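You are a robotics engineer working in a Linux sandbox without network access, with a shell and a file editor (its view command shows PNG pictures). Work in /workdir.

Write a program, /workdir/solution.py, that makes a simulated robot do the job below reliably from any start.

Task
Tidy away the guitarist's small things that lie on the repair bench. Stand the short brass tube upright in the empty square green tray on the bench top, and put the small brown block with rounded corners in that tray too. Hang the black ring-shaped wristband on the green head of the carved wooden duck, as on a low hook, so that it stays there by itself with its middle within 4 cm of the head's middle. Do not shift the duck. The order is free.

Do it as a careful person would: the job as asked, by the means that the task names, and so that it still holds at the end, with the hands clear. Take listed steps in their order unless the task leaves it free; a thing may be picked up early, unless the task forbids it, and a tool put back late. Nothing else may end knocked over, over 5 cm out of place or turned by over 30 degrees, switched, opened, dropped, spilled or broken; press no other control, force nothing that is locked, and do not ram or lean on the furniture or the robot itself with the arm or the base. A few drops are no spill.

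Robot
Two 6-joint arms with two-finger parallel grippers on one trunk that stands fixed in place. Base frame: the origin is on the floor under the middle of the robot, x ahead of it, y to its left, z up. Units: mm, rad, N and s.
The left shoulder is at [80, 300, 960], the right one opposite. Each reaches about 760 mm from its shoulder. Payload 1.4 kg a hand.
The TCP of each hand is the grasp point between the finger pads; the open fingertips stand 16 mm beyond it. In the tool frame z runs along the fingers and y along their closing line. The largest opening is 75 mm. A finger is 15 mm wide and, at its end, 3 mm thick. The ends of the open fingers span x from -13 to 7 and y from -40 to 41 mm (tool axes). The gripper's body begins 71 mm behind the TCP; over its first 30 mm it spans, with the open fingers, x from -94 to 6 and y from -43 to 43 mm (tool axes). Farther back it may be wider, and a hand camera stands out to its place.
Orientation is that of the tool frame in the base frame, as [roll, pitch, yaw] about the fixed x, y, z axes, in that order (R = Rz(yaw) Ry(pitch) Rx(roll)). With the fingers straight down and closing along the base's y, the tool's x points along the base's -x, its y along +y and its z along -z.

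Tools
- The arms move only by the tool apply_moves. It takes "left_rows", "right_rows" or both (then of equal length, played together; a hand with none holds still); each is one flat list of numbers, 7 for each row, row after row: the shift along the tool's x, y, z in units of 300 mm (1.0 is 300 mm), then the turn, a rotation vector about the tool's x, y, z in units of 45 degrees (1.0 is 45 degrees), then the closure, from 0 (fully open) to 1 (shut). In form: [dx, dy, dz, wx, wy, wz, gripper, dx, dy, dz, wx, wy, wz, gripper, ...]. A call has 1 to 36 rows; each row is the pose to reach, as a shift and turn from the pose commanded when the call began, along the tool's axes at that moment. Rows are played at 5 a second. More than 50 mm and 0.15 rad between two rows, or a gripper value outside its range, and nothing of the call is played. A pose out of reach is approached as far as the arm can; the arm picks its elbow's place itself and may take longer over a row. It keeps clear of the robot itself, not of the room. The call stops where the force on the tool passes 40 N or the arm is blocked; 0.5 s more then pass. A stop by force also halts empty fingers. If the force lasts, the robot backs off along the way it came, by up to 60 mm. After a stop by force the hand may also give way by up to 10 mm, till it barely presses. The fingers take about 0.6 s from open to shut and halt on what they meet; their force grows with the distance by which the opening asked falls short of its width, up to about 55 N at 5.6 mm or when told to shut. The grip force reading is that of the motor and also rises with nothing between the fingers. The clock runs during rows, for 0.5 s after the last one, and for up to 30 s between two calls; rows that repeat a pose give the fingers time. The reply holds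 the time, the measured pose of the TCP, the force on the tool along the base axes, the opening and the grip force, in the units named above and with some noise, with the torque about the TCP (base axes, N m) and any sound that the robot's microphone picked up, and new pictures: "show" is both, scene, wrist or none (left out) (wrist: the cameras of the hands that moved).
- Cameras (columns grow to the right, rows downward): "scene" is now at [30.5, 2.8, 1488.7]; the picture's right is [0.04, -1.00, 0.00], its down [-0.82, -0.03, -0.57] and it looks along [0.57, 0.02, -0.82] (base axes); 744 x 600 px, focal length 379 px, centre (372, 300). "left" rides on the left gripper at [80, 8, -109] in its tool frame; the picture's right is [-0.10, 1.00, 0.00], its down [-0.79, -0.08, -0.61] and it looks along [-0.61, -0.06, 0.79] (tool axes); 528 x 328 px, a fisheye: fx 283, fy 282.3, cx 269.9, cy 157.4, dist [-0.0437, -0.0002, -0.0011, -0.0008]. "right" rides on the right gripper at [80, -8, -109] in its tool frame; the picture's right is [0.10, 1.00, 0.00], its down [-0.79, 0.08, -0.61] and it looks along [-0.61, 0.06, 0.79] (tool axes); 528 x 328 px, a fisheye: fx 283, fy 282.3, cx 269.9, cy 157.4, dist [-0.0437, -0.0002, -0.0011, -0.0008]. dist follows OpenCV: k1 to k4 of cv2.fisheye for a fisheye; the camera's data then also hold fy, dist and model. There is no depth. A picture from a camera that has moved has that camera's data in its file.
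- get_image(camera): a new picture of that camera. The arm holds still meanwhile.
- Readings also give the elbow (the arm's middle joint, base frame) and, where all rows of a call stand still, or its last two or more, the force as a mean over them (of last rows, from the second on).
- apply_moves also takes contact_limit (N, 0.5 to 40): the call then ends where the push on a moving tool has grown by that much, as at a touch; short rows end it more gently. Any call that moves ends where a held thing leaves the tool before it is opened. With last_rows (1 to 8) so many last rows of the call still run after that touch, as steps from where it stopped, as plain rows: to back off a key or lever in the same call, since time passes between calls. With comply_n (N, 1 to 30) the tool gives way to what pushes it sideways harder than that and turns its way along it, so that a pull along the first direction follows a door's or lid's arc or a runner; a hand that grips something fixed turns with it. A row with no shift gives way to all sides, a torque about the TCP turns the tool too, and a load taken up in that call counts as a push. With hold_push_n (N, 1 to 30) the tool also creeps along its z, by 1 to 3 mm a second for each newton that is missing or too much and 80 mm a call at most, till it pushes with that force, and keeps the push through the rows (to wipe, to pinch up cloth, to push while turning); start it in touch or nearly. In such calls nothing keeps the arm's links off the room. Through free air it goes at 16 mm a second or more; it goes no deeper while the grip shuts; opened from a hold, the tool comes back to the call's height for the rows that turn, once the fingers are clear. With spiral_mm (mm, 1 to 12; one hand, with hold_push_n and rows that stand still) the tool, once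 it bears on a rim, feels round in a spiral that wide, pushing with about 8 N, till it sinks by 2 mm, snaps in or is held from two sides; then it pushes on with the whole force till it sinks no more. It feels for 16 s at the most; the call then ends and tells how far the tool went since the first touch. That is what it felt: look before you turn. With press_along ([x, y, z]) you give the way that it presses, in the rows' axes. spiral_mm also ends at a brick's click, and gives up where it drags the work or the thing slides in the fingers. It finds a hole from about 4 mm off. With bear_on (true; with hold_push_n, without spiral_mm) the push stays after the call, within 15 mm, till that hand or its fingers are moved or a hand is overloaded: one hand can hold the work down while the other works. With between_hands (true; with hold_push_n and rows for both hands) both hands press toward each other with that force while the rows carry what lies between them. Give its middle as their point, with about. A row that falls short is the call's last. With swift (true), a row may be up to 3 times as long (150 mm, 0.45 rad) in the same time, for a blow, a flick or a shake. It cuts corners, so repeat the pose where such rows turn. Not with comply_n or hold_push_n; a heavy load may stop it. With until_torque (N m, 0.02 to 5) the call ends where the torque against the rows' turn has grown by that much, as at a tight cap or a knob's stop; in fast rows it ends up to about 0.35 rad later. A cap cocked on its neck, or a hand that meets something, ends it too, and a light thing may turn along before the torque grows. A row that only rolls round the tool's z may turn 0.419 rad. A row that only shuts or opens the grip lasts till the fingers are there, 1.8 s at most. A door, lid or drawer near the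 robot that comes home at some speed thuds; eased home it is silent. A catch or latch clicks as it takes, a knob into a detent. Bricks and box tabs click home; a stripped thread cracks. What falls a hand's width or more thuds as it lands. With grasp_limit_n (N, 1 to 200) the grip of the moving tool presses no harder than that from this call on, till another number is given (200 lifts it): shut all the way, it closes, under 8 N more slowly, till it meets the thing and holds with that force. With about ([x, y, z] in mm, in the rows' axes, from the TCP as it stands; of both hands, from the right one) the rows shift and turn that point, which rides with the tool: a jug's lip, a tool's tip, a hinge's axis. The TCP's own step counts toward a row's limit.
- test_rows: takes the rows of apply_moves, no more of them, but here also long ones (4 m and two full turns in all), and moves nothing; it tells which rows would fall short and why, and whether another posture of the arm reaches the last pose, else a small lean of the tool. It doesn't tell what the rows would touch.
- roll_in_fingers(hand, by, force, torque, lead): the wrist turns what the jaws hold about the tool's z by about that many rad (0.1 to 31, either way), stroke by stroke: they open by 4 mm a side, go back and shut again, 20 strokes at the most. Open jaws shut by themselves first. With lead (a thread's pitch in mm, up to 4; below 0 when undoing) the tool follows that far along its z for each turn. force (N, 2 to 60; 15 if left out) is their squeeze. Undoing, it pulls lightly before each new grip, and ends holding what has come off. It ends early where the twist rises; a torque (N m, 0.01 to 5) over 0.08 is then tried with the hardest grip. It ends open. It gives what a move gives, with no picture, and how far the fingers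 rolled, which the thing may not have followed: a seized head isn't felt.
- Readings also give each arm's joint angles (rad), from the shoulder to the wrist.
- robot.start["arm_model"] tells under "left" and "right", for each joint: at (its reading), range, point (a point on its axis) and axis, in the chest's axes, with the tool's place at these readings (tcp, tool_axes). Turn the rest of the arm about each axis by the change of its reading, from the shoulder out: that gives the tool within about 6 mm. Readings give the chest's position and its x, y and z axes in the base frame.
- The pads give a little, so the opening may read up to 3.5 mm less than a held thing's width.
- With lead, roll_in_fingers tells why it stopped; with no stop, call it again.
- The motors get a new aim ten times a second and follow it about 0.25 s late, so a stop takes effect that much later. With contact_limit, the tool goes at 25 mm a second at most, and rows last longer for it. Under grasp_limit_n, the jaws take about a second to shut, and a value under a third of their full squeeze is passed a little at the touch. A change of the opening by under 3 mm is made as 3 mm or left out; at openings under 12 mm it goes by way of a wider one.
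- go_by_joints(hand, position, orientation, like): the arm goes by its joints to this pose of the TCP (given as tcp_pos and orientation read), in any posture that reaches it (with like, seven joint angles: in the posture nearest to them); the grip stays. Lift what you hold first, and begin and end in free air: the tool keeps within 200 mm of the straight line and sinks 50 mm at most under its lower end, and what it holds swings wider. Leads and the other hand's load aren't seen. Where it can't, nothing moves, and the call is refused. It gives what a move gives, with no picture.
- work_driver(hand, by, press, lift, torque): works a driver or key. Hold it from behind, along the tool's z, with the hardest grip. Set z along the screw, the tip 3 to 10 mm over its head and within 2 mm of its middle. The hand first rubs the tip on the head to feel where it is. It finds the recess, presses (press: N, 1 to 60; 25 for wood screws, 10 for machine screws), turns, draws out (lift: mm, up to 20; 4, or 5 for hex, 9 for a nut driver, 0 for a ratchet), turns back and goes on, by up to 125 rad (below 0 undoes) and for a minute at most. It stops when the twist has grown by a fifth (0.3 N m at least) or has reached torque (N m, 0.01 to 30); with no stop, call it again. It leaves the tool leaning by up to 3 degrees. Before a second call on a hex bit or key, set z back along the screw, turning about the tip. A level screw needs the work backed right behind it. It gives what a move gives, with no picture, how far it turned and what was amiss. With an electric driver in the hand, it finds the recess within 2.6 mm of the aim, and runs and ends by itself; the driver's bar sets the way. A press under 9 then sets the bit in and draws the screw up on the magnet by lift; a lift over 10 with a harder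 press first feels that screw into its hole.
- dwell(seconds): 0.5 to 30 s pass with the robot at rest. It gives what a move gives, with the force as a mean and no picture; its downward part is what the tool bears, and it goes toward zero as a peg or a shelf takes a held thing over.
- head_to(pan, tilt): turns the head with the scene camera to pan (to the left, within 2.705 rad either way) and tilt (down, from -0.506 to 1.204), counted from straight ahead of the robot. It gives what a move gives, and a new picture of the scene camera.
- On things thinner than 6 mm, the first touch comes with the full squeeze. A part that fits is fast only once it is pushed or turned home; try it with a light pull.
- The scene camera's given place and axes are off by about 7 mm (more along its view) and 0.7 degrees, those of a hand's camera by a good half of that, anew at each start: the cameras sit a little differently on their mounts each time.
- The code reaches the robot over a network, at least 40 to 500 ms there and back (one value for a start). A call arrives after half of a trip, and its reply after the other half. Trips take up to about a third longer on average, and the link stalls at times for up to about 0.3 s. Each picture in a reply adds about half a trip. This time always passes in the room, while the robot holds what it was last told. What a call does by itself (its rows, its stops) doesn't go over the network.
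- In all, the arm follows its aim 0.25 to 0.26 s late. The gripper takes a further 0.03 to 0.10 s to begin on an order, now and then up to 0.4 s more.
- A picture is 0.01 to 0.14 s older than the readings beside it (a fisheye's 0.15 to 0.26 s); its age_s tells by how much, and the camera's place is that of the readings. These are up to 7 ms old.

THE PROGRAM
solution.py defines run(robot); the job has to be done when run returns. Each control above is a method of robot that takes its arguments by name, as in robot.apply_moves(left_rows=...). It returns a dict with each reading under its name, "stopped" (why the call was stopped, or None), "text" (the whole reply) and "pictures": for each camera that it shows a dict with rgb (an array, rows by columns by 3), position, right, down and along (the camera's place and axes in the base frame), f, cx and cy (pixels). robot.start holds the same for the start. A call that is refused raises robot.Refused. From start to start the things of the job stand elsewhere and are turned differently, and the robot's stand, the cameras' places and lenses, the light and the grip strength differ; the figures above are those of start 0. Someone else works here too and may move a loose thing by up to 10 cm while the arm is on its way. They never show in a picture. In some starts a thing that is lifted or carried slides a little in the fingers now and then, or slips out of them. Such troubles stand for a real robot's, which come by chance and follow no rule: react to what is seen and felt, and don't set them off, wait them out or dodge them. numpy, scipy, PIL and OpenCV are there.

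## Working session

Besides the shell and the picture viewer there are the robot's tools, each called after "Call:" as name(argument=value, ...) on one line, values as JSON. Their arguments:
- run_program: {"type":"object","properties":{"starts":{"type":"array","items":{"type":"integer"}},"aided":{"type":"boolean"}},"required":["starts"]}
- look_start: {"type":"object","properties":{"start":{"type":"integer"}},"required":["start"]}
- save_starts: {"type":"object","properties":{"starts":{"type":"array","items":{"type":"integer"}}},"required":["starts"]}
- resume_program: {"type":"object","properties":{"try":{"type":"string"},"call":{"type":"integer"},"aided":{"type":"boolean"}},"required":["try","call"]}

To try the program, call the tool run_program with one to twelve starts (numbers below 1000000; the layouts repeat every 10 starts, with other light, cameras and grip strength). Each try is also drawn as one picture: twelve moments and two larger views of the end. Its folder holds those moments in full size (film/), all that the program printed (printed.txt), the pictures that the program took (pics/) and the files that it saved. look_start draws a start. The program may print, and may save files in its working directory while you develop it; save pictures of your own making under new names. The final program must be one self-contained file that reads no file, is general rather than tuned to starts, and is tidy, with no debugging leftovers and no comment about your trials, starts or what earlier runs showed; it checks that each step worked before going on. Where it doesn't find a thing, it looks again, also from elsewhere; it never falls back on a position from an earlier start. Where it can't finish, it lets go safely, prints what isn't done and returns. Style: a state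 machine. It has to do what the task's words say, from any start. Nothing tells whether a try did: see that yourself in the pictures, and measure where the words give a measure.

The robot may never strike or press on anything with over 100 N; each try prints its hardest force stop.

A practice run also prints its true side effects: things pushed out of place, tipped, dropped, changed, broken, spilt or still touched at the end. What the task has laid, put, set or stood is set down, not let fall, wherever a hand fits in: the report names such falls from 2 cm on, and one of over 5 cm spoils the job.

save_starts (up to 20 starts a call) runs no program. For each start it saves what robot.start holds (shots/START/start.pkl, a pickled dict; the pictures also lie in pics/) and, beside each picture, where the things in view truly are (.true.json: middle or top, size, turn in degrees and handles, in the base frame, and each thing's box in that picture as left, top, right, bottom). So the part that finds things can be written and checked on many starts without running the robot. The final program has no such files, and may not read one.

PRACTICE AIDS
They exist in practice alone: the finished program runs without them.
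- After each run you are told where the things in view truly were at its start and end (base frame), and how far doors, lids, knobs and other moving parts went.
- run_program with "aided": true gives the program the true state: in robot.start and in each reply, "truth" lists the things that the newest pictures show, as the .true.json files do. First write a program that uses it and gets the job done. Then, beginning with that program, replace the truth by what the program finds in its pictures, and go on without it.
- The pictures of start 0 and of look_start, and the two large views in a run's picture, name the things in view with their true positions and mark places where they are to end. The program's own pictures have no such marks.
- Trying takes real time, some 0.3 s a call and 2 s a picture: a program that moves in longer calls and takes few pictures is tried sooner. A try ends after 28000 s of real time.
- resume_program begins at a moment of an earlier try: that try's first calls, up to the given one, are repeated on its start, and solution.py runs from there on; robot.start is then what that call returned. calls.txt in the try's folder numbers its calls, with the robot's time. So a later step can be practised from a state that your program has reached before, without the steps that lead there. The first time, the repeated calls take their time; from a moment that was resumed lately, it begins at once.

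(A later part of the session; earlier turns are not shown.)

```bash
cd /workdir && cat src/c_vision.py src/d_arm.py
```

```text
# ---------------------------------------------------------------- vision

# How the tones (light, warm, yellow) change from the surroundings into each colour.
CONTRASTS = {"green": (-1.2, -5, 1), "ochre": (0.5, 1, 2.5), "brass": (0, 0, 2), "brown": (-2, 5, -2),
             "black": (-1.5, 0, 0), "grey": (-2, 0, 0)}


def enclosed(points, polygon):
    """Which image points lie within a convex polygon."""
    edges = np.roll(polygon, -1, 0) - polygon
    spokes = points[:, None] - polygon
    sides = edges[:, 0] * spokes[..., 1] - edges[:, 1] * spokes[..., 0]
    return (sides >= 0).all(1) | (sides <= 0).all(1)


def sample(image, pixels):
    flat = pixels.reshape(-1, 2).astype(np.float32)
    padded = np.resize(flat, (len(flat) // 1024 + 1, 1024, 2))
    values = cv2.remap(image, padded, None, cv2.INTER_LINEAR).reshape(-1, *image.shape[2:])
    return values[:len(flat)].reshape(*pixels.shape[:-1], *image.shape[2:])


def spread_of(distance, degrees):
    """The expected errors of a pose, along and about the three axes."""
    return np.repeat([distance, degrees * DEG], 3)


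def camera_pose(picture):
    return Pose(picture["position"], orthonormal([picture["right"], picture["down"], picture["along"]]))


class Match:
    """A shape's pose in a picture, how well its visible outline lies on edges of its colour,
    and the share of the outline that is visible."""

    def __init__(self, pose, quality, visible):
        self.pose, self.quality, self.visible = pose, quality, visible


class View:
    """One picture with its camera, and how strongly each pixel has each thing's colour."""

    def __init__(self, picture, camera):
        self.camera = camera
        self.focal = np.array([picture["f"], picture.get("fy", picture["f"])])
        self.centre = np.array([picture["cx"], picture["cy"]]) - 0.5
        self.fisheye = picture.get("dist")
        rgb = picture["rgb"].astype(np.float32)
        self.light = 330 * (rgb / 255) ** 1.5
        self.tones = self.balanced(rgb)
        self.colours = self.classify()
        self.inside = np.ones(rgb.shape[:2], np.float32)
        self.uncovered = self.inside.copy()
        self.screens = []

    def project(self, points, camera=None):
        local = (camera or self.camera).inverse()(points)
        if self.fisheye is None:
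            return local[..., :2] / np.maximum(local[..., 2:], 1) * self.focal + self.centre
        angle = np.minimum(np.arctan2(length(local[..., :2]), local[..., 2]), 1.6)
        radius = angle * np.polyval([*self.fisheye[::-1], 1], angle ** 2)
        return unit(local[..., :2]) * radius[..., None] * self.focal + self.centre

    def balanced(self, rgb):
        """Each pixel's tones, counted from the bench's wood, which takes out light and cast."""
        smooth = cv2.GaussianBlur(rgb, (0, 0), 0.6) + 6
        red, green, blue = np.log(smooth).transpose(2, 0, 1)
        tones = np.dstack([np.log(smooth.mean(2)), red - green, green - blue])
        wood = sample(tones, self.project(grid(np.arange(430, 760, 6), np.arange(-400, 400, 6), [BENCH])))
        wood = wood[(abs(wood[:, 1] - 0.3) < 0.25) & (abs(wood[:, 2] - 0.45) < 0.35)]
        if len(wood) > 20:
            wood = np.median(wood[wood[:, 0] >= np.median(wood[:, 0])], axis=0)
        else:
            wood = np.array([5.0, 0.23, 0.38], np.float32)
        return tones - wood

    def classify(self):
        """Outlines go by loose colours, which hold in shade and gloss; searches go by the strict
        ones, golden and reddish."""
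        light, warm, yellow = self.tones.transpose(2, 0, 1)
        brown = ramp(-light, 0.05, 0.25) * ramp(warm, -0.25, -0.1) * ramp(-abs(yellow - 0.05), -0.55, -0.35)
        return {
            "green": ramp(-warm, 0.03, 0.18) * ramp(yellow - warm, 0, 0.15),
            "ochre": ramp(yellow, 0.15, 0.4) * ramp(warm, -0.1, 0) * ramp(light, -1.2, -0.8),
            "brass": ramp(yellow, 0.25, 0.6),
            "golden": ramp(yellow, 0.6, 0.85),
            "brown": brown,
            "reddish": brown * ramp(warm - yellow, 0.03, 0.16) * ramp(warm, -0.05, 0.05),
            "wood": ramp(-length(self.tones * [0.4, 1, 0.7]), -0.25, -0.12),
            "black": ramp(-light, 0.5, 1.2),
            "grey": ramp(-light, 0.3, 0.9),
        }

    def add_fingers(self, tool, opening):
        """Fingers hide what is behind them, and nothing black shows in front of them."""
        self.screens.append((PALM_SOLID, self.camera.inverse() @ tool))
        for pose in finger_poses(opening):
            self.screens.append((FINGER_SOLID, self.camera.inverse() @ tool @ pose))
            corners = cv2.convexHull(self.project((tool @ pose)(FINGER)).round().astype(np.int32))
            cv2.fillConvexPoly(self.uncovered, corners, 0)
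            cv2.polylines(self.uncovered, [corners], True, 0, 4)
        self.colours["black"] *= self.uncovered

    def hidden(self, points, camera, others):
        screens = [(solid, camera @ pose) for solid, pose in self.screens]
        screens += [(solid, pose) for shape, pose in others for solid in shape.solids]
        hidden = np.zeros(len(points), bool)
        for solid, pose in screens:
            hidden |= solid.hides(pose.inverse()(camera.p), pose.inverse()(points), 1.0)
        return hidden

    def probe(self, shape, placed):
        """How well the probes meet their colours; `placed` takes their points to pixels."""
        return sum(weight * sample(self.colours[colour], placed(points)).mean(-1)
                   for colour, points, weight in shape.probes)

    def likeness(self, shape, pose, others):
        """The same for one pose, by those probes that nothing hides."""
        def placed(points):
            seen = ~self.hidden(pose(points), self.camera, others)
            return self.project(pose(points[seen | ~seen.any()]))
        return self.probe(shape, placed)

    def aim(self, placed):
        """Turns the camera to where the probes of the placed shapes meet their colours best."""
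        swing = np.arange(-13, 13.1, 0.65)
        swings = grid(swing, swing, np.linspace(-6, 6, 5)) * DEG
        turns, scores = turn(swings), np.zeros(len(swings))
        for shape, pose in placed:
            local = self.camera.inverse() @ pose
            scores += self.probe(shape, lambda points: self.project(self.camera(local(points) @ turns)))
        self.camera = self.camera @ ORIGIN.turned(swings[scores.argmax()])

    def spots(self, shape, positions, rotations, count):
        """The positions, well apart, where the shape's probes meet their colours best."""
        colour, points, _ = shape.probes[0]
        near = cv2.dilate(self.colours[colour], np.ones((5, 5)))
        met = sample(near, self.project(positions[:, None] + points[::4] @ rotations[0].T))
        positions = positions[met.mean(1) > 0.15]
        if not len(positions):
            return
        scores = np.max([self.probe(shape, lambda points: self.project(positions[:, None] + points @ R.T))
                         for R in rotations], axis=0)
        enough = max(0.1, 0.4 * scores.max())
        for _ in range(count):
            if scores.max() < enough:
                return
            spot = positions[scores.argmax()]
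            scores[length(positions - spot) < 20] = 0
            yield spot

    def outline(self, shape, pose, camera):
        """For each part: colour, points on its outline, and normals that leave the colour."""
        pixels = [self.project(pose(part.points), camera) for part in shape.parts]
        orders = [cv2.convexHull(each.astype(np.float32), returnPoints=False).ravel() for each in pixels]
        polygons = [each[order] for each, order in zip(pixels, orders)]
        showing = [part.shows(pose.inverse()(camera.p)) for part in shape.parts]
        for index in np.flatnonzero(showing):
            part, order, polygon = shape.parts[index], orders[index], polygons[index]
            edges = np.roll(polygon, -1, 0) - polygon
            lengths = length(edges) + 1e-9
            ends = np.cumsum(lengths)
            count = int(np.clip(ends[-1] / 2.5, 16, 150))
            along = (np.arange(count) + 0.5) / count * ends[-1]
            edge = np.searchsorted(ends, along)
            left = ((ends[edge] - along) / lengths[edge])[:, None]
            corners = part.points[order]
            points = corners[edge] * left + np.roll(corners, -1, 0)[edge] * (1 - left)
            at = polygon[edge] + edges[edge] * (1 - left)
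            normals = unit(edges[edge][:, ::-1] * [1, -1])
            normals *= np.sign(((at - polygon.mean(0)) * normals).sum()) * (-1 if part.hole else 1)
            keep = np.ones(count, bool)
            for other in part.within:
                keep &= enclosed(at, polygons[other])
            for other in part.without:
                keep &= ~(enclosed(at, polygons[other]) & showing[other])
            if keep.any():
                yield part.colour, points[keep], normals[keep]

    def edges(self, colour, at, normals, reach):
        """Along each normal: where the colour ends, how clearly, and whether that is in view."""
        steps = np.arange(-round(2 * reach) - 6, round(2 * reach) + 7) / 2
        pixels = at[:, None] + steps[:, None] * normals[:, None]
        coloured = cv2.blur(sample(self.colours[colour], pixels), (3, 1))
        profile = cv2.blur(sample(self.tones, pixels) @ CONTRASTS[colour], (3, 1))
        free = sample(self.uncovered if colour == "black" else self.inside, pixels)
        free = cv2.erode(free, np.ones((1, 9)))[:, 4:-4] > 0.99
        strength = coloured[:, :-8] * ramp(profile[:, :-8] - profile[:, 8:], 0.2, 1) * free
        light = sample(self.light, pixels)
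        contrast = length(light[:, 2:-6] - light[:, 6:-2])
        steps = steps[4:-4]
        best = (strength * (contrast + 5) * np.exp(-0.5 * (steps / reach) ** 2)).argmax(1)
        weight = (strength > 0.02) * contrast ** 3 * (abs(steps - steps[best, None]) < 1.6) + 1e-9
        offset = (weight * steps).sum(1) / weight.sum(1)
        return offset, strength[np.arange(len(at)), best], free[:, len(steps) // 2]

    def trace(self, shape, pose, camera, others, reach):
        """Rows of outline point, normal, edge pixel and strength, and the match they make."""
        rows = []
        for colour, points, normals in self.outline(shape, pose, camera):
            at = self.project(pose(points), camera)
            offset, strength, free = self.edges(colour, at, normals, reach)
            rows.append(np.c_[points, normals, at + offset[:, None] * normals, strength, offset, free])
        rows = np.concatenate(rows)
        seen = (rows[:, 9] > 0) & ~self.hidden(pose(rows[:, :3]), camera, others)
        blur = max(1.5, self.focal[0] / length(pose.p - camera.p))
        facing = np.c_[np.ones(len(rows)), (rows[:, 3:5] @ circle(1, 0, 12)[:6, :2].T) ** 4][seen]
        support = (rows[seen, 7] * np.exp(-0.5 * (rows[seen, 8] / blur) ** 2)) @ facing / (facing.sum(0) + 1.5)
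        quality = (support[0] + support.min()) / 2
        return rows[seen, :8], Match(pose, quality, seen.mean())

    def fit(self, camera, items, camera_spread=np.zeros(6), others=(), rounds=6):
        """Moves the items (shape, pose, spread) and the camera till outlines lie on edges. Gives
        camera and matches."""
        spread = np.concatenate([camera_spread] + [each for _, _, each in items])
        free = np.flatnonzero(spread)
        starts = [camera] + [pose for _, pose, _ in items]
        change = np.zeros(len(spread))

        def poses(change):
            steps = (change * spread).reshape(-1, 2, 3)
            return [pose.shifted(shift).turned(angle) for pose, (shift, angle) in zip(starts, steps)]

        def traces(reaches):
            camera, *moved = poses(change)
            placed = [(item[0], pose) for item, pose in zip(items, moved)]
            return [self.trace(*each, camera, placed[:i] + placed[i + 1:] + list(others), reaches[i])
                    for i, each in enumerate(placed)]

        def misses(change, tables):
            camera, *moved = poses(change)
            return np.concatenate([((self.project(pose(rows[:, :3]), camera) - rows[:, 5:7]) * rows[:, 3:5]).sum(1)
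                                   for pose, rows in zip(moved, tables)])

        doubts = np.array([(each[0] + camera_spread[0]) / length(pose.p - camera.p) for _, pose, each in items])
        for reaches in np.geomspace(np.clip(1.2 * self.focal[0] * (doubts + camera_spread[3]), 4, 24), 2, rounds):
            tables = [rows for rows, _ in traces(reaches)]
            reach = np.repeat(reaches, [len(rows) for rows in tables])
            strength = np.concatenate(tables)[:, 7]
            miss = misses(change, tables)
            slope = np.array([misses(change + step, tables) - miss
                              for step in 1e-3 * np.eye(len(change))[free]]) * 1e3
            for _ in range(2):
                weight = strength / (1 + (miss / (0.4 * reach)) ** 2) / (0.6 * reach) ** 2
                step = np.linalg.solve((slope * weight) @ slope.T + np.eye(len(free)),
                                       slope @ (weight * miss) + change[free])
                change[free] -= step
                miss = miss - step @ slope
        return poses(change)[0], [match for _, match in traces(reaches)]


# ---------------------------------------------------------------- arms

BACKLASH = np.array([2.5, 13.5, 6.5, 4.5, 4.0, 4.0]) / 1000
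FLAW_SPREAD = np.r_[np.array([0.7, 0.8, 0.9, 3, 2, 2.5]) * DEG, 10, 10, 3, spread_of(2, 0.3)]
FINE, ROUGH = 2.5, 7.0


class Trouble(Exception):
    """A step did not go as planned."""


def hand_axes(heading, lean):
    """The fingers lean from straight down towards the heading, and close across it."""
    return yawed(heading) @ turn([0, -lean, 0]) @ np.diag([-1.0, 1.0, -1.0])


def ahead(tool):
    """The level direction that a hand is heading in."""
    return unit(np.cross(tool.R[:, 1], UP))


def line(start, goal, pace):
    """Poses from the start to the goal, at most `pace` mm apart and turning as gently."""
    distance, angle = start.gap(goal)
    count = int(max(distance, 250 * angle) / pace) + 1
    return [start.toward(goal, step / count) for step in range(count + 1)]


class Chain:
    """An arm's kinematics as its motors read it, for many postures at once."""

    def __init__(self, start, side):
        model, chest = start["arm_model"][side], np.array(start["chest position"])
        self.moving = np.ptp(model["range"], axis=1) > 0
        self.zero, self.limits, points, axes = (
            np.array(model[key])[self.moving] for key in ("at", "range", "point", "axis"))
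        self.points, self.axes = points + chest, unit(axes)
        self.tool = Pose(model["tcp"] + chest, orthonormal(model["tool_axes"]))

    def forward(self, angles):
        """The tool's positions and axes, and each joint's point and axis."""
        R, shift, points, axes = np.eye(3)[None].repeat(len(angles), 0), 0, [], []
        for point, axis, change in zip(self.points, self.axes, (angles - self.zero).T):
            points.append(R @ point + shift)
            axes.append(R @ axis)
            R = R @ turn(change[:, None] * axis)
            shift = points[-1] - R @ point
        return R @ self.tool.p + shift, R @ self.tool.R, np.stack(points, 1), np.stack(axes, 1)

    def poses(self, postures):
        return list(map(Pose, *self.forward(np.array(postures))[:2]))

    def solve(self, goals, start):
        """For each goal, the joint angles near the start that reach it, and how far they miss."""
        positions, rotations = np.array([g.p for g in goals]), np.array([g.R for g in goals])
        angles = np.tile(start, (len(goals), 1))
        for _ in range(14):
            p, R, points, axes = self.forward(angles)
            miss = np.c_[(positions - p) / 200, turn_vector(rotations @ R.transpose(0, 2, 1))]
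            slope = np.concatenate([np.cross(axes, p[:, None] - points) / 200, axes], 2)
            step = np.linalg.solve(slope @ slope.transpose(0, 2, 1) + 1e-3 * np.eye(6), slope @ miss[..., None])
            angles += step[..., 0] * 0.4 / np.maximum(0.4, abs(step).max(1))
        return angles, length(miss)

    def aims(self, aim, postures):
        """Friction holds each joint back behind its aim, so the aims for a path lead it by that
        much, the way that each joint turns. A joint that sticks keeps up to three times the lead."""
        lead = np.clip(self.solve([aim], postures[0])[0][0] - postures[0], -3 * BACKLASH, 3 * BACKLASH)
        low, high, aims = np.minimum(lead, -BACKLASH), np.maximum(lead, BACKLASH), []
        for before, posture in zip(postures, postures[1:]):
            lead = np.clip(lead + 10 * (posture - before), low, high)
            aims.append(np.clip(posture + lead, *self.limits.T))
        return self.poses(aims)


class Arm:
    """One hand. `aim` is the tool as commanded, `reading` as read, and `tool` as it truly stands.
    `flaws` tell the last two apart: an offset of each joint, a shift of the whole arm, and a pose
    in the tool frame. `mount` is the camera and `grip` the held thing, both in the tool frame."""

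    def __init__(self, robot, side):
        self.robot, self.side = robot, side
        self.outward = 1 if side == "left" else -1
        self.chain = Chain(robot.start, side)
        self.flaws, self.covariance = np.zeros(15), np.diag(FLAW_SPREAD ** 2)
        self.closure, self.held, self.grip, self.held_width = 0.0, None, None, 0.0
        self.note(robot.start)
        self.aim, self.sighted, self.mount = self.reading, self.reading, None

    def note(self, reply):
        axes = Rotation.from_euler("xyz", reply[f"{self.side}_orientation"]).as_matrix()
        self.reading = Pose(reply[f"{self.side}_tcp_pos"], axes)
        self.opening = reply[f"{self.side}_grip_width"]
        angles = np.array(reply[f"{self.side}_joint angles"])[self.chain.moving]
        self.angles = self.chain.solve([self.reading], angles)[0][0]

    @property
    def slack(self):
        return Pose(self.flaws[9:12], turn(self.flaws[12:]))

    @property
    def tool(self):
        return self.chain.poses([self.angles + self.flaws[:6]])[0].shifted(self.flaws[6:9]) @ self.slack

    @property
    def slipped(self):
        return self.held is not None and self.opening < 0.45 * self.held_width

    @property
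    def load(self):
        return self.grip(SHAPES[self.held].corners) if self.held else NOTHING

    def heading(self, point):
        x, y, _ = point - self.chain.points[0]
        return np.arctan2(y, x)

    def postures(self, goals, start):
        """The joints' readings with the tool truly at each goal, and how far they miss."""
        unslack = self.slack.inverse()
        angles, miss = self.chain.solve([goal.shifted(-self.flaws[6:9]) @ unslack for goal in goals], start)
        return angles - self.flaws[:6], miss

    def spare(self, goals):
        """For each goal, how far the joints stay from their limits and from a stretched elbow;
        negative where it is out of reach."""
        angles, miss = self.postures(goals, self.chain.zero)
        spare = np.minimum(angles - self.chain.limits[:, 0], self.chain.limits[:, 1] - angles)
        spare[:, 2] = (angles[:, 2] - 0.4) / 2
        return spare.min(1) - 10 * miss

    def bulk(self):
        """Solids round the links and the hand, with room to spare."""
        ball, tool = ellipsoid([1, 1, 1], 8), self.tool
        shoulder, elbow, wrist, hand = self.chain.forward(self.angles[None])[2][0, 1:5]
        fingers = [pose(FINGER) for pose in finger_poses(OPEN + 20)]
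        pieces = ([shoulder + 60 * ball, elbow + 95 * ball], [elbow + 95 * ball, wrist + 55 * ball],
                  [wrist + 55 * ball, hand + 65 * ball, tool(PALM)],
                  [tool(points) for points in [PALM, 45 * ball, self.load, *fingers]],
                  [tool(25 * ball + [x, 0, -116]) for x in (0, 90)])
        return [Solid(np.concatenate(piece)) for piece in pieces]

    def doubt(self):
        """The spread of the camera's pose, which grows with the way since the last sighting."""
        distance, angle = self.sighted.gap(self.reading)
        way = min(distance + 3 * angle / DEG, 450)
        return spread_of(1 + 0.015 * way, 0.2 + 0.004 * way)

    def sight(self, camera):
        """Shares out among the flaws, as a Kalman filter does, where the camera truly is."""
        seen = camera @ self.mount.inverse()
        p, R, points, axes = (each[0] for each in self.chain.forward(self.angles[None] + self.flaws[:6]))
        slope = np.c_[np.c_[np.cross(axes, p - points), axes].T, np.eye(6, 3), np.kron(np.eye(2), R)]
        self.covariance[9:, 9:] += np.diag((spread_of(1, 0.15) + 0.2 * self.doubt()) ** 2)
        gain = self.covariance @ slope.T @ np.linalg.inv(slope @ self.covariance @ slope.T)
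        self.covariance -= gain @ slope @ self.covariance
        for _ in range(3):
            self.flaws += gain @ np.r_[seen.p - self.tool.p, turn_vector(seen.R @ self.tool.R.T)]
        self.sighted = self.reading

    def play(self, aims, **options):
        steps = [self.aim.inverse() @ aim for aim in aims]
        rows = [float(x) for step in steps for x in (*step.p / 300, *turn_vector(step.R) / (45 * DEG), self.closure)]
        reply = self.robot.apply_moves(**{f"{self.side}_rows": rows}, **options)
        self.note(reply)
        self.aim = self.reading if reply["stopped"] else aims[-1]
        if self.slipped:
            raise Trouble(f"the {self.held} slipped out of the fingers")
        if reply["stopped"]:
            raise Trouble(f"the {self.side} hand was stopped: {reply['stopped']}")
        return reply

    def move(self, goal, pace=25.0):
        """Goes to the goal on a straight line, at `pace` mm a row."""
        aims = self.chain.aims(self.aim, self.postures(line(self.tool, goal, pace), self.angles)[0])
        aims = [pose for pair in zip([self.aim] + aims, aims + aims[-1:]) for pose in line(*pair, 35)[1:]]
        for first in range(0, len(aims), 36):
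            self.play(aims[first:first + 36])

    def go(self, goal, tolerance):
        """Closes in on the goal till the readings agree."""
        for _ in range(3):
            distance, angle = self.tool.gap(goal)
            if distance > tolerance or angle > 0.008 * tolerance:
                self.move(goal, 3.5 * tolerance)
        if self.tool.gap(goal)[0] > tolerance + 6:
            raise Trouble(f"the {self.side} hand does not get to its place")

    def lower(self, goal):
        """Lowers the held thing to rest at the goal. The soft joints bear only lightly on it."""
        for _ in range(3):
            if self.tool.p[2] > goal.p[2] + 1:
                self.move(goal.shifted(-2 * UP), 6)

    def set_opening(self, opening, **options):
        self.closure = float(1 - min(opening, OPEN) / OPEN)
        self.play([self.aim] * 5, **options)

    def pictures(self, show):
        return self.play([self.aim], show=show)["pictures"]
```

```bash
cd /workdir && cat src/e_bench.py src/f_plan.py
```

```text
# ---------------------------------------------------------------- the bench

GONE, SEEN, HELD, SURE = 0.2, 0.3, 0.4, 0.5


class Bench:
    """Where the things are. A lost thing keeps its last pose as an obstacle till it is found."""

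    def __init__(self):
        self.poses, self.lost, self.front = {}, set(SHAPES), None

    def placed(self, but=()):
        return [(SHAPES[name], pose) for name, pose in self.poses.items() if name not in but]

    def ground(self, points):
        if "tray" not in self.poses:
            return BENCH
        return BENCH + TRAY_FLOOR * (abs(self.poses["tray"].inverse()(points)[..., :2]).max(-1) < TRAY_INNER)

    def clearance(self, clouds, but=()):
        """For each cloud of points, its distance from the things, up to 50 mm."""
        room = np.full(clouds.shape[:-1], 50.0)
        for shape, pose in self.placed(but):
            local = pose.inverse()(clouds)
            near = ((local > shape.corners.min(0) - 50) & (local < shape.corners.max(0) + 50)).all(-1)
            room[near] = np.min([room[near]] + [solid.distance(local[near]) for solid in shape.solids], axis=0)
        return room.min(-1)

    def done(self, name):
        if self.lost & {name, DESTINATION[name]} or name not in self.poses:
            return False
        pose = self.poses[name]
        if name == "band":
            local = self.poses["duck"].inverse() @ pose
            return length(local.p) < 30 and abs(local.p[:2]).max() < 20
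        return self.ground(pose.p) > BENCH and (name == "block" or abs(pose.R[2, 2]) > 0.98)

    def find_front(self, view):
        """The top begins at the first row across it that is mostly wood."""
        rows = np.arange(320, 520, 6)
        wood = sample(view.colours["wood"], view.project(grid(rows, np.arange(-220, 220, 5), [BENCH])))
        self.front = rows[(wood.reshape(len(rows), -1).mean(1) > 0.6).argmax()]

    @staticmethod
    def spread(name, pose, distance):
        """How far a thing may be from its pose: one that rests only slides and turns."""
        if name == "band" and pose.p[2] > BENCH + 2 * BAND_WIDTH:
            return spread_of(min(distance, 4), 11)
        is_round = name in ("band", "tube") and abs(pose.R[2, 2]) > 0.9
        return np.array([distance, distance, 0, 0, 0, 0 if is_round else 0.025 * distance])

    def guesses(self, view, name):
        """Lists of poses that a thing may have in a picture, the likeliest list first. Places
        that the camera sees at a flat angle are left out."""
        shape = SHAPES[name]
        places = grid(np.arange(self.front, 790, 4), np.arange(-480, 480, 4), [BENCH])
        places = places[unit(view.camera.p - places)[:, 2] > 0.45]
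        places[:, 2] = BENCH if name in ("tray", "duck") else self.ground(places)
        for height, axes, yaws in shape.rests:
            rotations = yawed(yaws) @ axes
            spots = view.spots(shape, places + height * UP, rotations, 4)
            yield [Pose(spot, R) for spot in spots for R in rotations]
        if name == "band" and "duck" not in self.lost:
            yield [self.poses["duck"] @ Pose([-2, -0.2 * roll, z], turn(np.array([roll, pitch, 0]) * DEG))
                   for roll in (-20, 0, 20) for z, pitch in ((-12, 28), (0, 20), (8, -15))]

    def search(self, view, name):
        """The best match of a thing anywhere in a picture."""
        shape, but = SHAPES[name], self.lost | {name}
        best, handicap = Match(None, 0, 0), 0
        for poses in self.guesses(view, name):
            for pose in poses:
                item = shape, pose, self.spread(name, pose, 12)
                _, (match,) = view.fit(view.camera, [item], others=self.placed(but), rounds=4)
                match.quality *= ramp(view.likeness(shape, match.pose, self.placed(but)), 0.15, 0.45)
                if (match.quality > best.quality + handicap and match.visible > 0.3
                        and self.clearance(match.pose(shape.probes[0][1]), but) > -8):
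                    best, handicap = match, 0
            if best.quality > 0.75:
                break
            handicap = 0.05
        return best

    def match(self, view, camera_spread, distances):
        """Fits the camera and the things to a picture; `distances` tells how far some things may
        be off. Gives camera and matches."""
        items = {name: (SHAPES[name], pose, self.spread(name, pose, distances.get(name, 2)))
                 for name, pose in self.poses.items() if name not in self.lost}
        if not items:
            return view.camera, {}
        camera, matches = view.fit(view.camera, list(items.values()), camera_spread)
        return camera, dict(zip(items, matches))

    def check(self, view, camera_spread, distances):
        """The same, but things that are clearly not at their places count as lost."""
        camera, matches = self.match(view, camera_spread, distances)
        gone = {name for name, match in matches.items() if match.visible > 0.5 and match.quality < GONE}
        self.lost |= gone
        return self.check(view, camera_spread, distances) if gone else (camera, matches)

    def track(self, view, camera_spread, distances):
        """Brings the view's camera and the things' poses up to date. Gives the matches taken."""
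        view.camera, matches = self.check(view, camera_spread, distances)
        shown = {name: match for name, match in matches.items()
                 if match.visible > 0.2 and match.quality > (SEEN if name in distances else SURE)}
        self.poses.update({name: match.pose for name, match in shown.items()})
        return shown

    def explore(self, view, camera_spread, wanted):
        """Searches the whole picture for those wanted things that tracking is not sure of."""
        distances = dict.fromkeys(wanted, 8)
        _, matches = self.check(view, camera_spread, distances)
        self.track(view, camera_spread, distances)
        for name in [name for name in SHAPES if name in wanted]:
            here = matches.get(name, Match(None, 0, 0))
            if here.quality < SURE + 0.1 or here.visible < 0.3:
                match = self.search(view, name)
                if match.quality > (SURE - 0.05 if name in self.lost else max(SURE, here.quality + 0.1)):
                    self.poses[name] = match.pose
                    self.lost.discard(name)
                elif here.quality < SEEN + 0.05 and here.visible > 0.3:
                    self.lost.add(name)
        return self.track(view, camera_spread, distances)


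# ---------------------------------------------------------------- planning

class Plan:
    """Tool poses to go through, the thing that they relate to, the width to hold, and the
    fingers' opening before or after the hold."""

    def __init__(self, stations, anchor, width, margin, risk, kind=None):
        self.stations, self.anchor, self.risk, self.kind = stations, anchor, risk, kind
        self.width, self.opening = width, min(OPEN, width + margin)


def between(stations, steps):
    return [a.toward(b, i / steps) for a, b in zip(stations, stations[1:]) for i in range(steps)] + stations[-1:]


def levelled(axes, up):
    """The axes turned the shortest way that makes their direction `up` point up."""
    now = axes @ up
    return turn(unit(np.cross(now, UP)) * np.arccos(np.clip(now[2], -1, 1))) @ axes


def nearest_axis(axes, direction):
    both = np.r_[axes, -axes]
    return both[(both @ direction).argmax()]


def lies(name, pose):
    return name == "tube" and abs(pose.R[2, 2]) < 0.7


class Planner:
    """Tries many ways for a hand, and rates each by its nearness to things, to joint limits and
    to the ends of plans that have failed."""

    def __init__(self, bench, arms):
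        self.bench, self.arms, self.failures = bench, arms, []

    def risks(self, arm, paths, opening, load=NOTHING, but=(), scale=6.0):
        """One number for each path of tool poses; infinite where it is blocked or out of reach."""
        spare = arm.spare([pose for path in paths for pose in path]).reshape(len(paths), -1).min(1)
        risks, fit = np.full(len(paths), np.inf), np.flatnonzero(spare > 0.02)
        if len(fit):
            hand = np.concatenate([HAND_BODY] + [pose(FINGER_EDGES) for pose in finger_poses(opening)])
            clouds = np.array([[pose(np.r_[hand, load]) for pose in paths[i]] for i in fit])
            room = self.bench.clearance(clouds, but).min(1)
            heights = clouds[:, :, :len(hand), 2].min(1) - BENCH
            body = heights[:, :len(HAND_BODY)].min(1)
            risk = np.exp(-room / scale) + 0.5 * np.exp(-body / 5) + 0.5 * np.exp(-spare[fit] / 0.08)
            risks[fit] = np.where((room > 3) & (body > 2) & (heights.min(1) > 0), risk, np.inf)
        return risks

    def rated(self, arm, plans, load=NOTHING, but=()):
        """The plans that can be done, the safest first."""
        for opening in {plan.opening for plan in plans}:
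            group = [plan for plan in plans if plan.opening == opening]
            paths = [between(plan.stations, 2) for plan in group]
            for plan, risk in zip(group, self.risks(arm, paths, opening, load, but)):
                plan.risk += risk
        plans = [plan for plan in plans if plan.risk < np.inf]
        for plan in plans:
            for distance, angle in map(plan.stations[-1].gap, self.failures):
                plan.risk += 0.3 * np.exp(-distance / 25 - angle / 0.3)
        return sorted(plans, key=lambda plan: plan.risk)

    def route(self, arm, goal):
        """Waypoints above the hand and above the goal. An empty hand goes high; a load stays low,
        as long as it is known where everything is."""
        def raised(pose):
            rises = np.unique(np.maximum(0, BENCH + np.arange(70, 191, 20) - pose.p[2]))
            across = yawed(arm.heading(pose.p))[:, 1]
            return [pose.shifted(rise * UP).turned(-0.15 * DEG * rise * across) for rise in rises]

        routes = [[up, over] for up in raised(arm.tool) for over in raised(goal)]
        risks = self.risks(arm, [between(route, 20) for route in routes], arm.opening, arm.load, scale=12)
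        if risks.min() == np.inf:
            raise Trouble(f"there is no free way for the {arm.side} hand")
        heights = np.array([(up.p[2] + over.p[2]) / 2 for up, over in routes])
        return routes[(risks + heights / (350 if arm.held and not self.bench.lost else -350)).argmin()]

    def holds(self, arm, name):
        """Ways to take a thing: its kind, heading, the point between the pads and the width there."""
        pose = self.bench.poses[name]
        headings = arm.heading(pose.p) + np.arange(-75, 76, 15) * DEG
        if name == "band":
            for heading in headings:
                for side in (-1, 1):
                    yield side, heading, pose.p + side * BAND_MIDDLE * yawed(heading)[:, 1], BAND_PINCH
        elif name == "tube" and not lies(name, pose):
            for heading in headings:
                yield 0, heading, pose.p + TUBE_HOLD * UP, 2 * TUBE_RADIUS
        else:
            for index, width in enumerate(np.ptp(SHAPES[name].corners, axis=0).round()):
                for side in (-1, 1) if abs(pose.R[2, index]) < 0.5 else ():
                    forward = side * unit(np.cross(pose.R[:, index], UP))
                    offset = TUBE_HOLD if name == "tube" and index < 2 else 0
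                    yield (index, side), np.arctan2(forward[1], forward[0]), pose.p + offset * forward, width

    def picks(self, arm, name):
        """The safest pick for each kind of hold and each lean of the hand. The duck, which must
        not be shifted, gets a wide berth."""
        plans, pose, duck = [], self.bench.poses[name], self.bench.poses.get("duck", ORIGIN)
        for kind, heading, point, width in self.holds(arm, name):
            for lean in range(-32 if lies(name, pose) else 0, 62, 4):
                axes = hand_axes(heading, lean * DEG)
                tips = (point + FINGER_EDGES @ axes.T)[:, 2].min()
                back = -axes[:, 2] * [1, 1, 0]
                tool = Pose(point + max(0, self.bench.ground(pose.p) + 1.5 - tips) * (UP + 0.8 * back), axes)
                stations = [tool.shifted(70 * UP + 45 * back), tool.shifted(25 * UP), tool]
                risk = 0.2 * (1 - np.cos(heading - arm.heading(point)))
                risk += 0.3 * ramp(-length(tool(PALM.mean(0)) - duck.p), -260, -100)
                plans += [Plan(stations, name, width, margin, risk, (kind, lean)) for margin in (30, 14)]
        return list({plan.kind: plan for plan in self.rated(arm, plans)[::-1]}.values())

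    def settings(self, arm, name, grip, up, spots, swings):
        """Tool poses that rest the held thing on the spots, with its direction `up` pointing up."""
        level = levelled(hand_axes(0, np.arctan2(-up[0], -up[2])), up)
        depth = (grip(SHAPES[name].corners) @ up).min()
        for spot in spots:
            for swing in swings:
                axes = yawed(arm.heading(spot) + swing * DEG) @ level
                yield Pose((spot - axes @ grip.p) * [1, 1, 0] + (self.bench.ground(spot) - depth) * UP, axes)

    def into_tray(self, arm, name, grip, width):
        """The first thing leaves room for the second: the block on the far side, the tube in a corner."""
        tray, plans = self.bench.poses["tray"], []
        first = not any(self.bench.done(other) for other in ("block", "tube"))
        up = nearest_axis(grip.R.T[2:] if name == "tube" else grip.R.T, USUAL_UP)
        steps = [-33, -23, 0, 23, 33] if name == "tube" else [-30, -17, 0, 17, 30]
        for tool in self.settings(arm, name, grip, up, tray(grid(steps, steps, [0])), (-30, -15, 0, 15, 30)):
            stations, spoke = [tool.shifted(rise * UP) for rise in (TRAY_HEIGHT + 25, 12, 0)], tool(grip.p) - tray.p
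            crowding = 0.02 * (47 - length(spoke[:2])) if name == "tube" else 0.006 * (40 - spoke @ ahead(tool))
            plans += [Plan(stations, "tray", width, margin, first * crowding + 1 / margin) for margin in (20, 10)]
        return self.rated(arm, plans, grip(SHAPES[name].corners), [name])

    def onto_duck(self, arm, name, grip, width):
        """The band is lowered along its axis, its back first, till its front meets the bill."""
        plans = []
        upright = grip if grip.R[:, 2] @ USUAL_UP > 0 else grip @ ORIGIN.turned([np.pi, 0, 0])
        across = np.arctan2(-upright.R[1, 0], upright.R[1, 1])
        for tilt in range(0, 27, 2):
            slope = self.bench.poses["duck"] @ Pose([0.5, 0, 0], turn([0, tilt * DEG, 0]))
            for swing in range(-45, 46, 15):
                hand = ORIGIN.turned((swing * DEG - across) * UP) @ upright.inverse()
                stations = [slope @ hand.shifted([0, 2.5 * np.sign(hand.p[1]), height])
                            for height in (46, 30, 12, 5 - 0.45 * tilt)]
                plans.append(Plan(stations, "duck", BAND_PINCH, 9, 0.015 * (26 - tilt)))
        return self.rated(arm, plans, but=[name])

    def onto_bench(self, arm, name, grip, width):
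        """A free place from which the arm nearest to the thing's destination can take it well."""
        destination = self.bench.poses.get(DESTINATION[name], arm.tool).p
        finisher = min(self.arms, key=lambda each: length(each.chain.points[0] - destination))
        up, plans = nearest_axis(grip.R.T, USUAL_UP), []
        spots = grid(range(self.bench.front + 45, 600, 40), range(-330, 340, 55), [BENCH])
        for tool in self.settings(arm, name, grip, up, spots, range(-90, 91, 30)):
            pose = tool @ grip
            spoke = (pose.p - finisher.chain.points[0]) * [1, 1, 0]
            awkward = ((length(spoke) - 420) / 200) ** 2 + lies(name, pose) * 2 * (unit(spoke) @ pose.R[:, 2]) ** 2
            awkward += np.exp(-self.bench.clearance(pose.p[None] + 20 * UP, [name]) / 25)
            if self.bench.ground(pose.p) == BENCH:
                plans.append(Plan([tool.shifted(rise * UP) for rise in (60, 12, 0)], None, width, 16, awkward))
        return self.rated(arm, plans, grip(SHAPES[name].corners), [name])

    def places(self, arm, name, grip, width, direct):
        method = self.onto_bench if not direct else self.onto_duck if name == "band" else self.into_tray
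        return method(arm, name, grip, width)

    def transfer(self, name, direct):
        """The pick that, with its best place, is the safest way to move a thing: risk, arm, pick."""
        best = np.inf, None, None
        picks = [(arm, pick) for arm in self.arms for pick in self.picks(arm, name)]
        for arm, pick in sorted(picks, key=lambda each: each[1].risk):
            if pick.risk < best[0] - 0.1:
                grip = pick.stations[-1].inverse() @ self.bench.poses[name]
                for place in self.places(arm, name, grip, pick.width, direct)[:1]:
                    best = min(best, (pick.risk + place.risk, arm, pick), key=lambda each: each[0])
        return best
```

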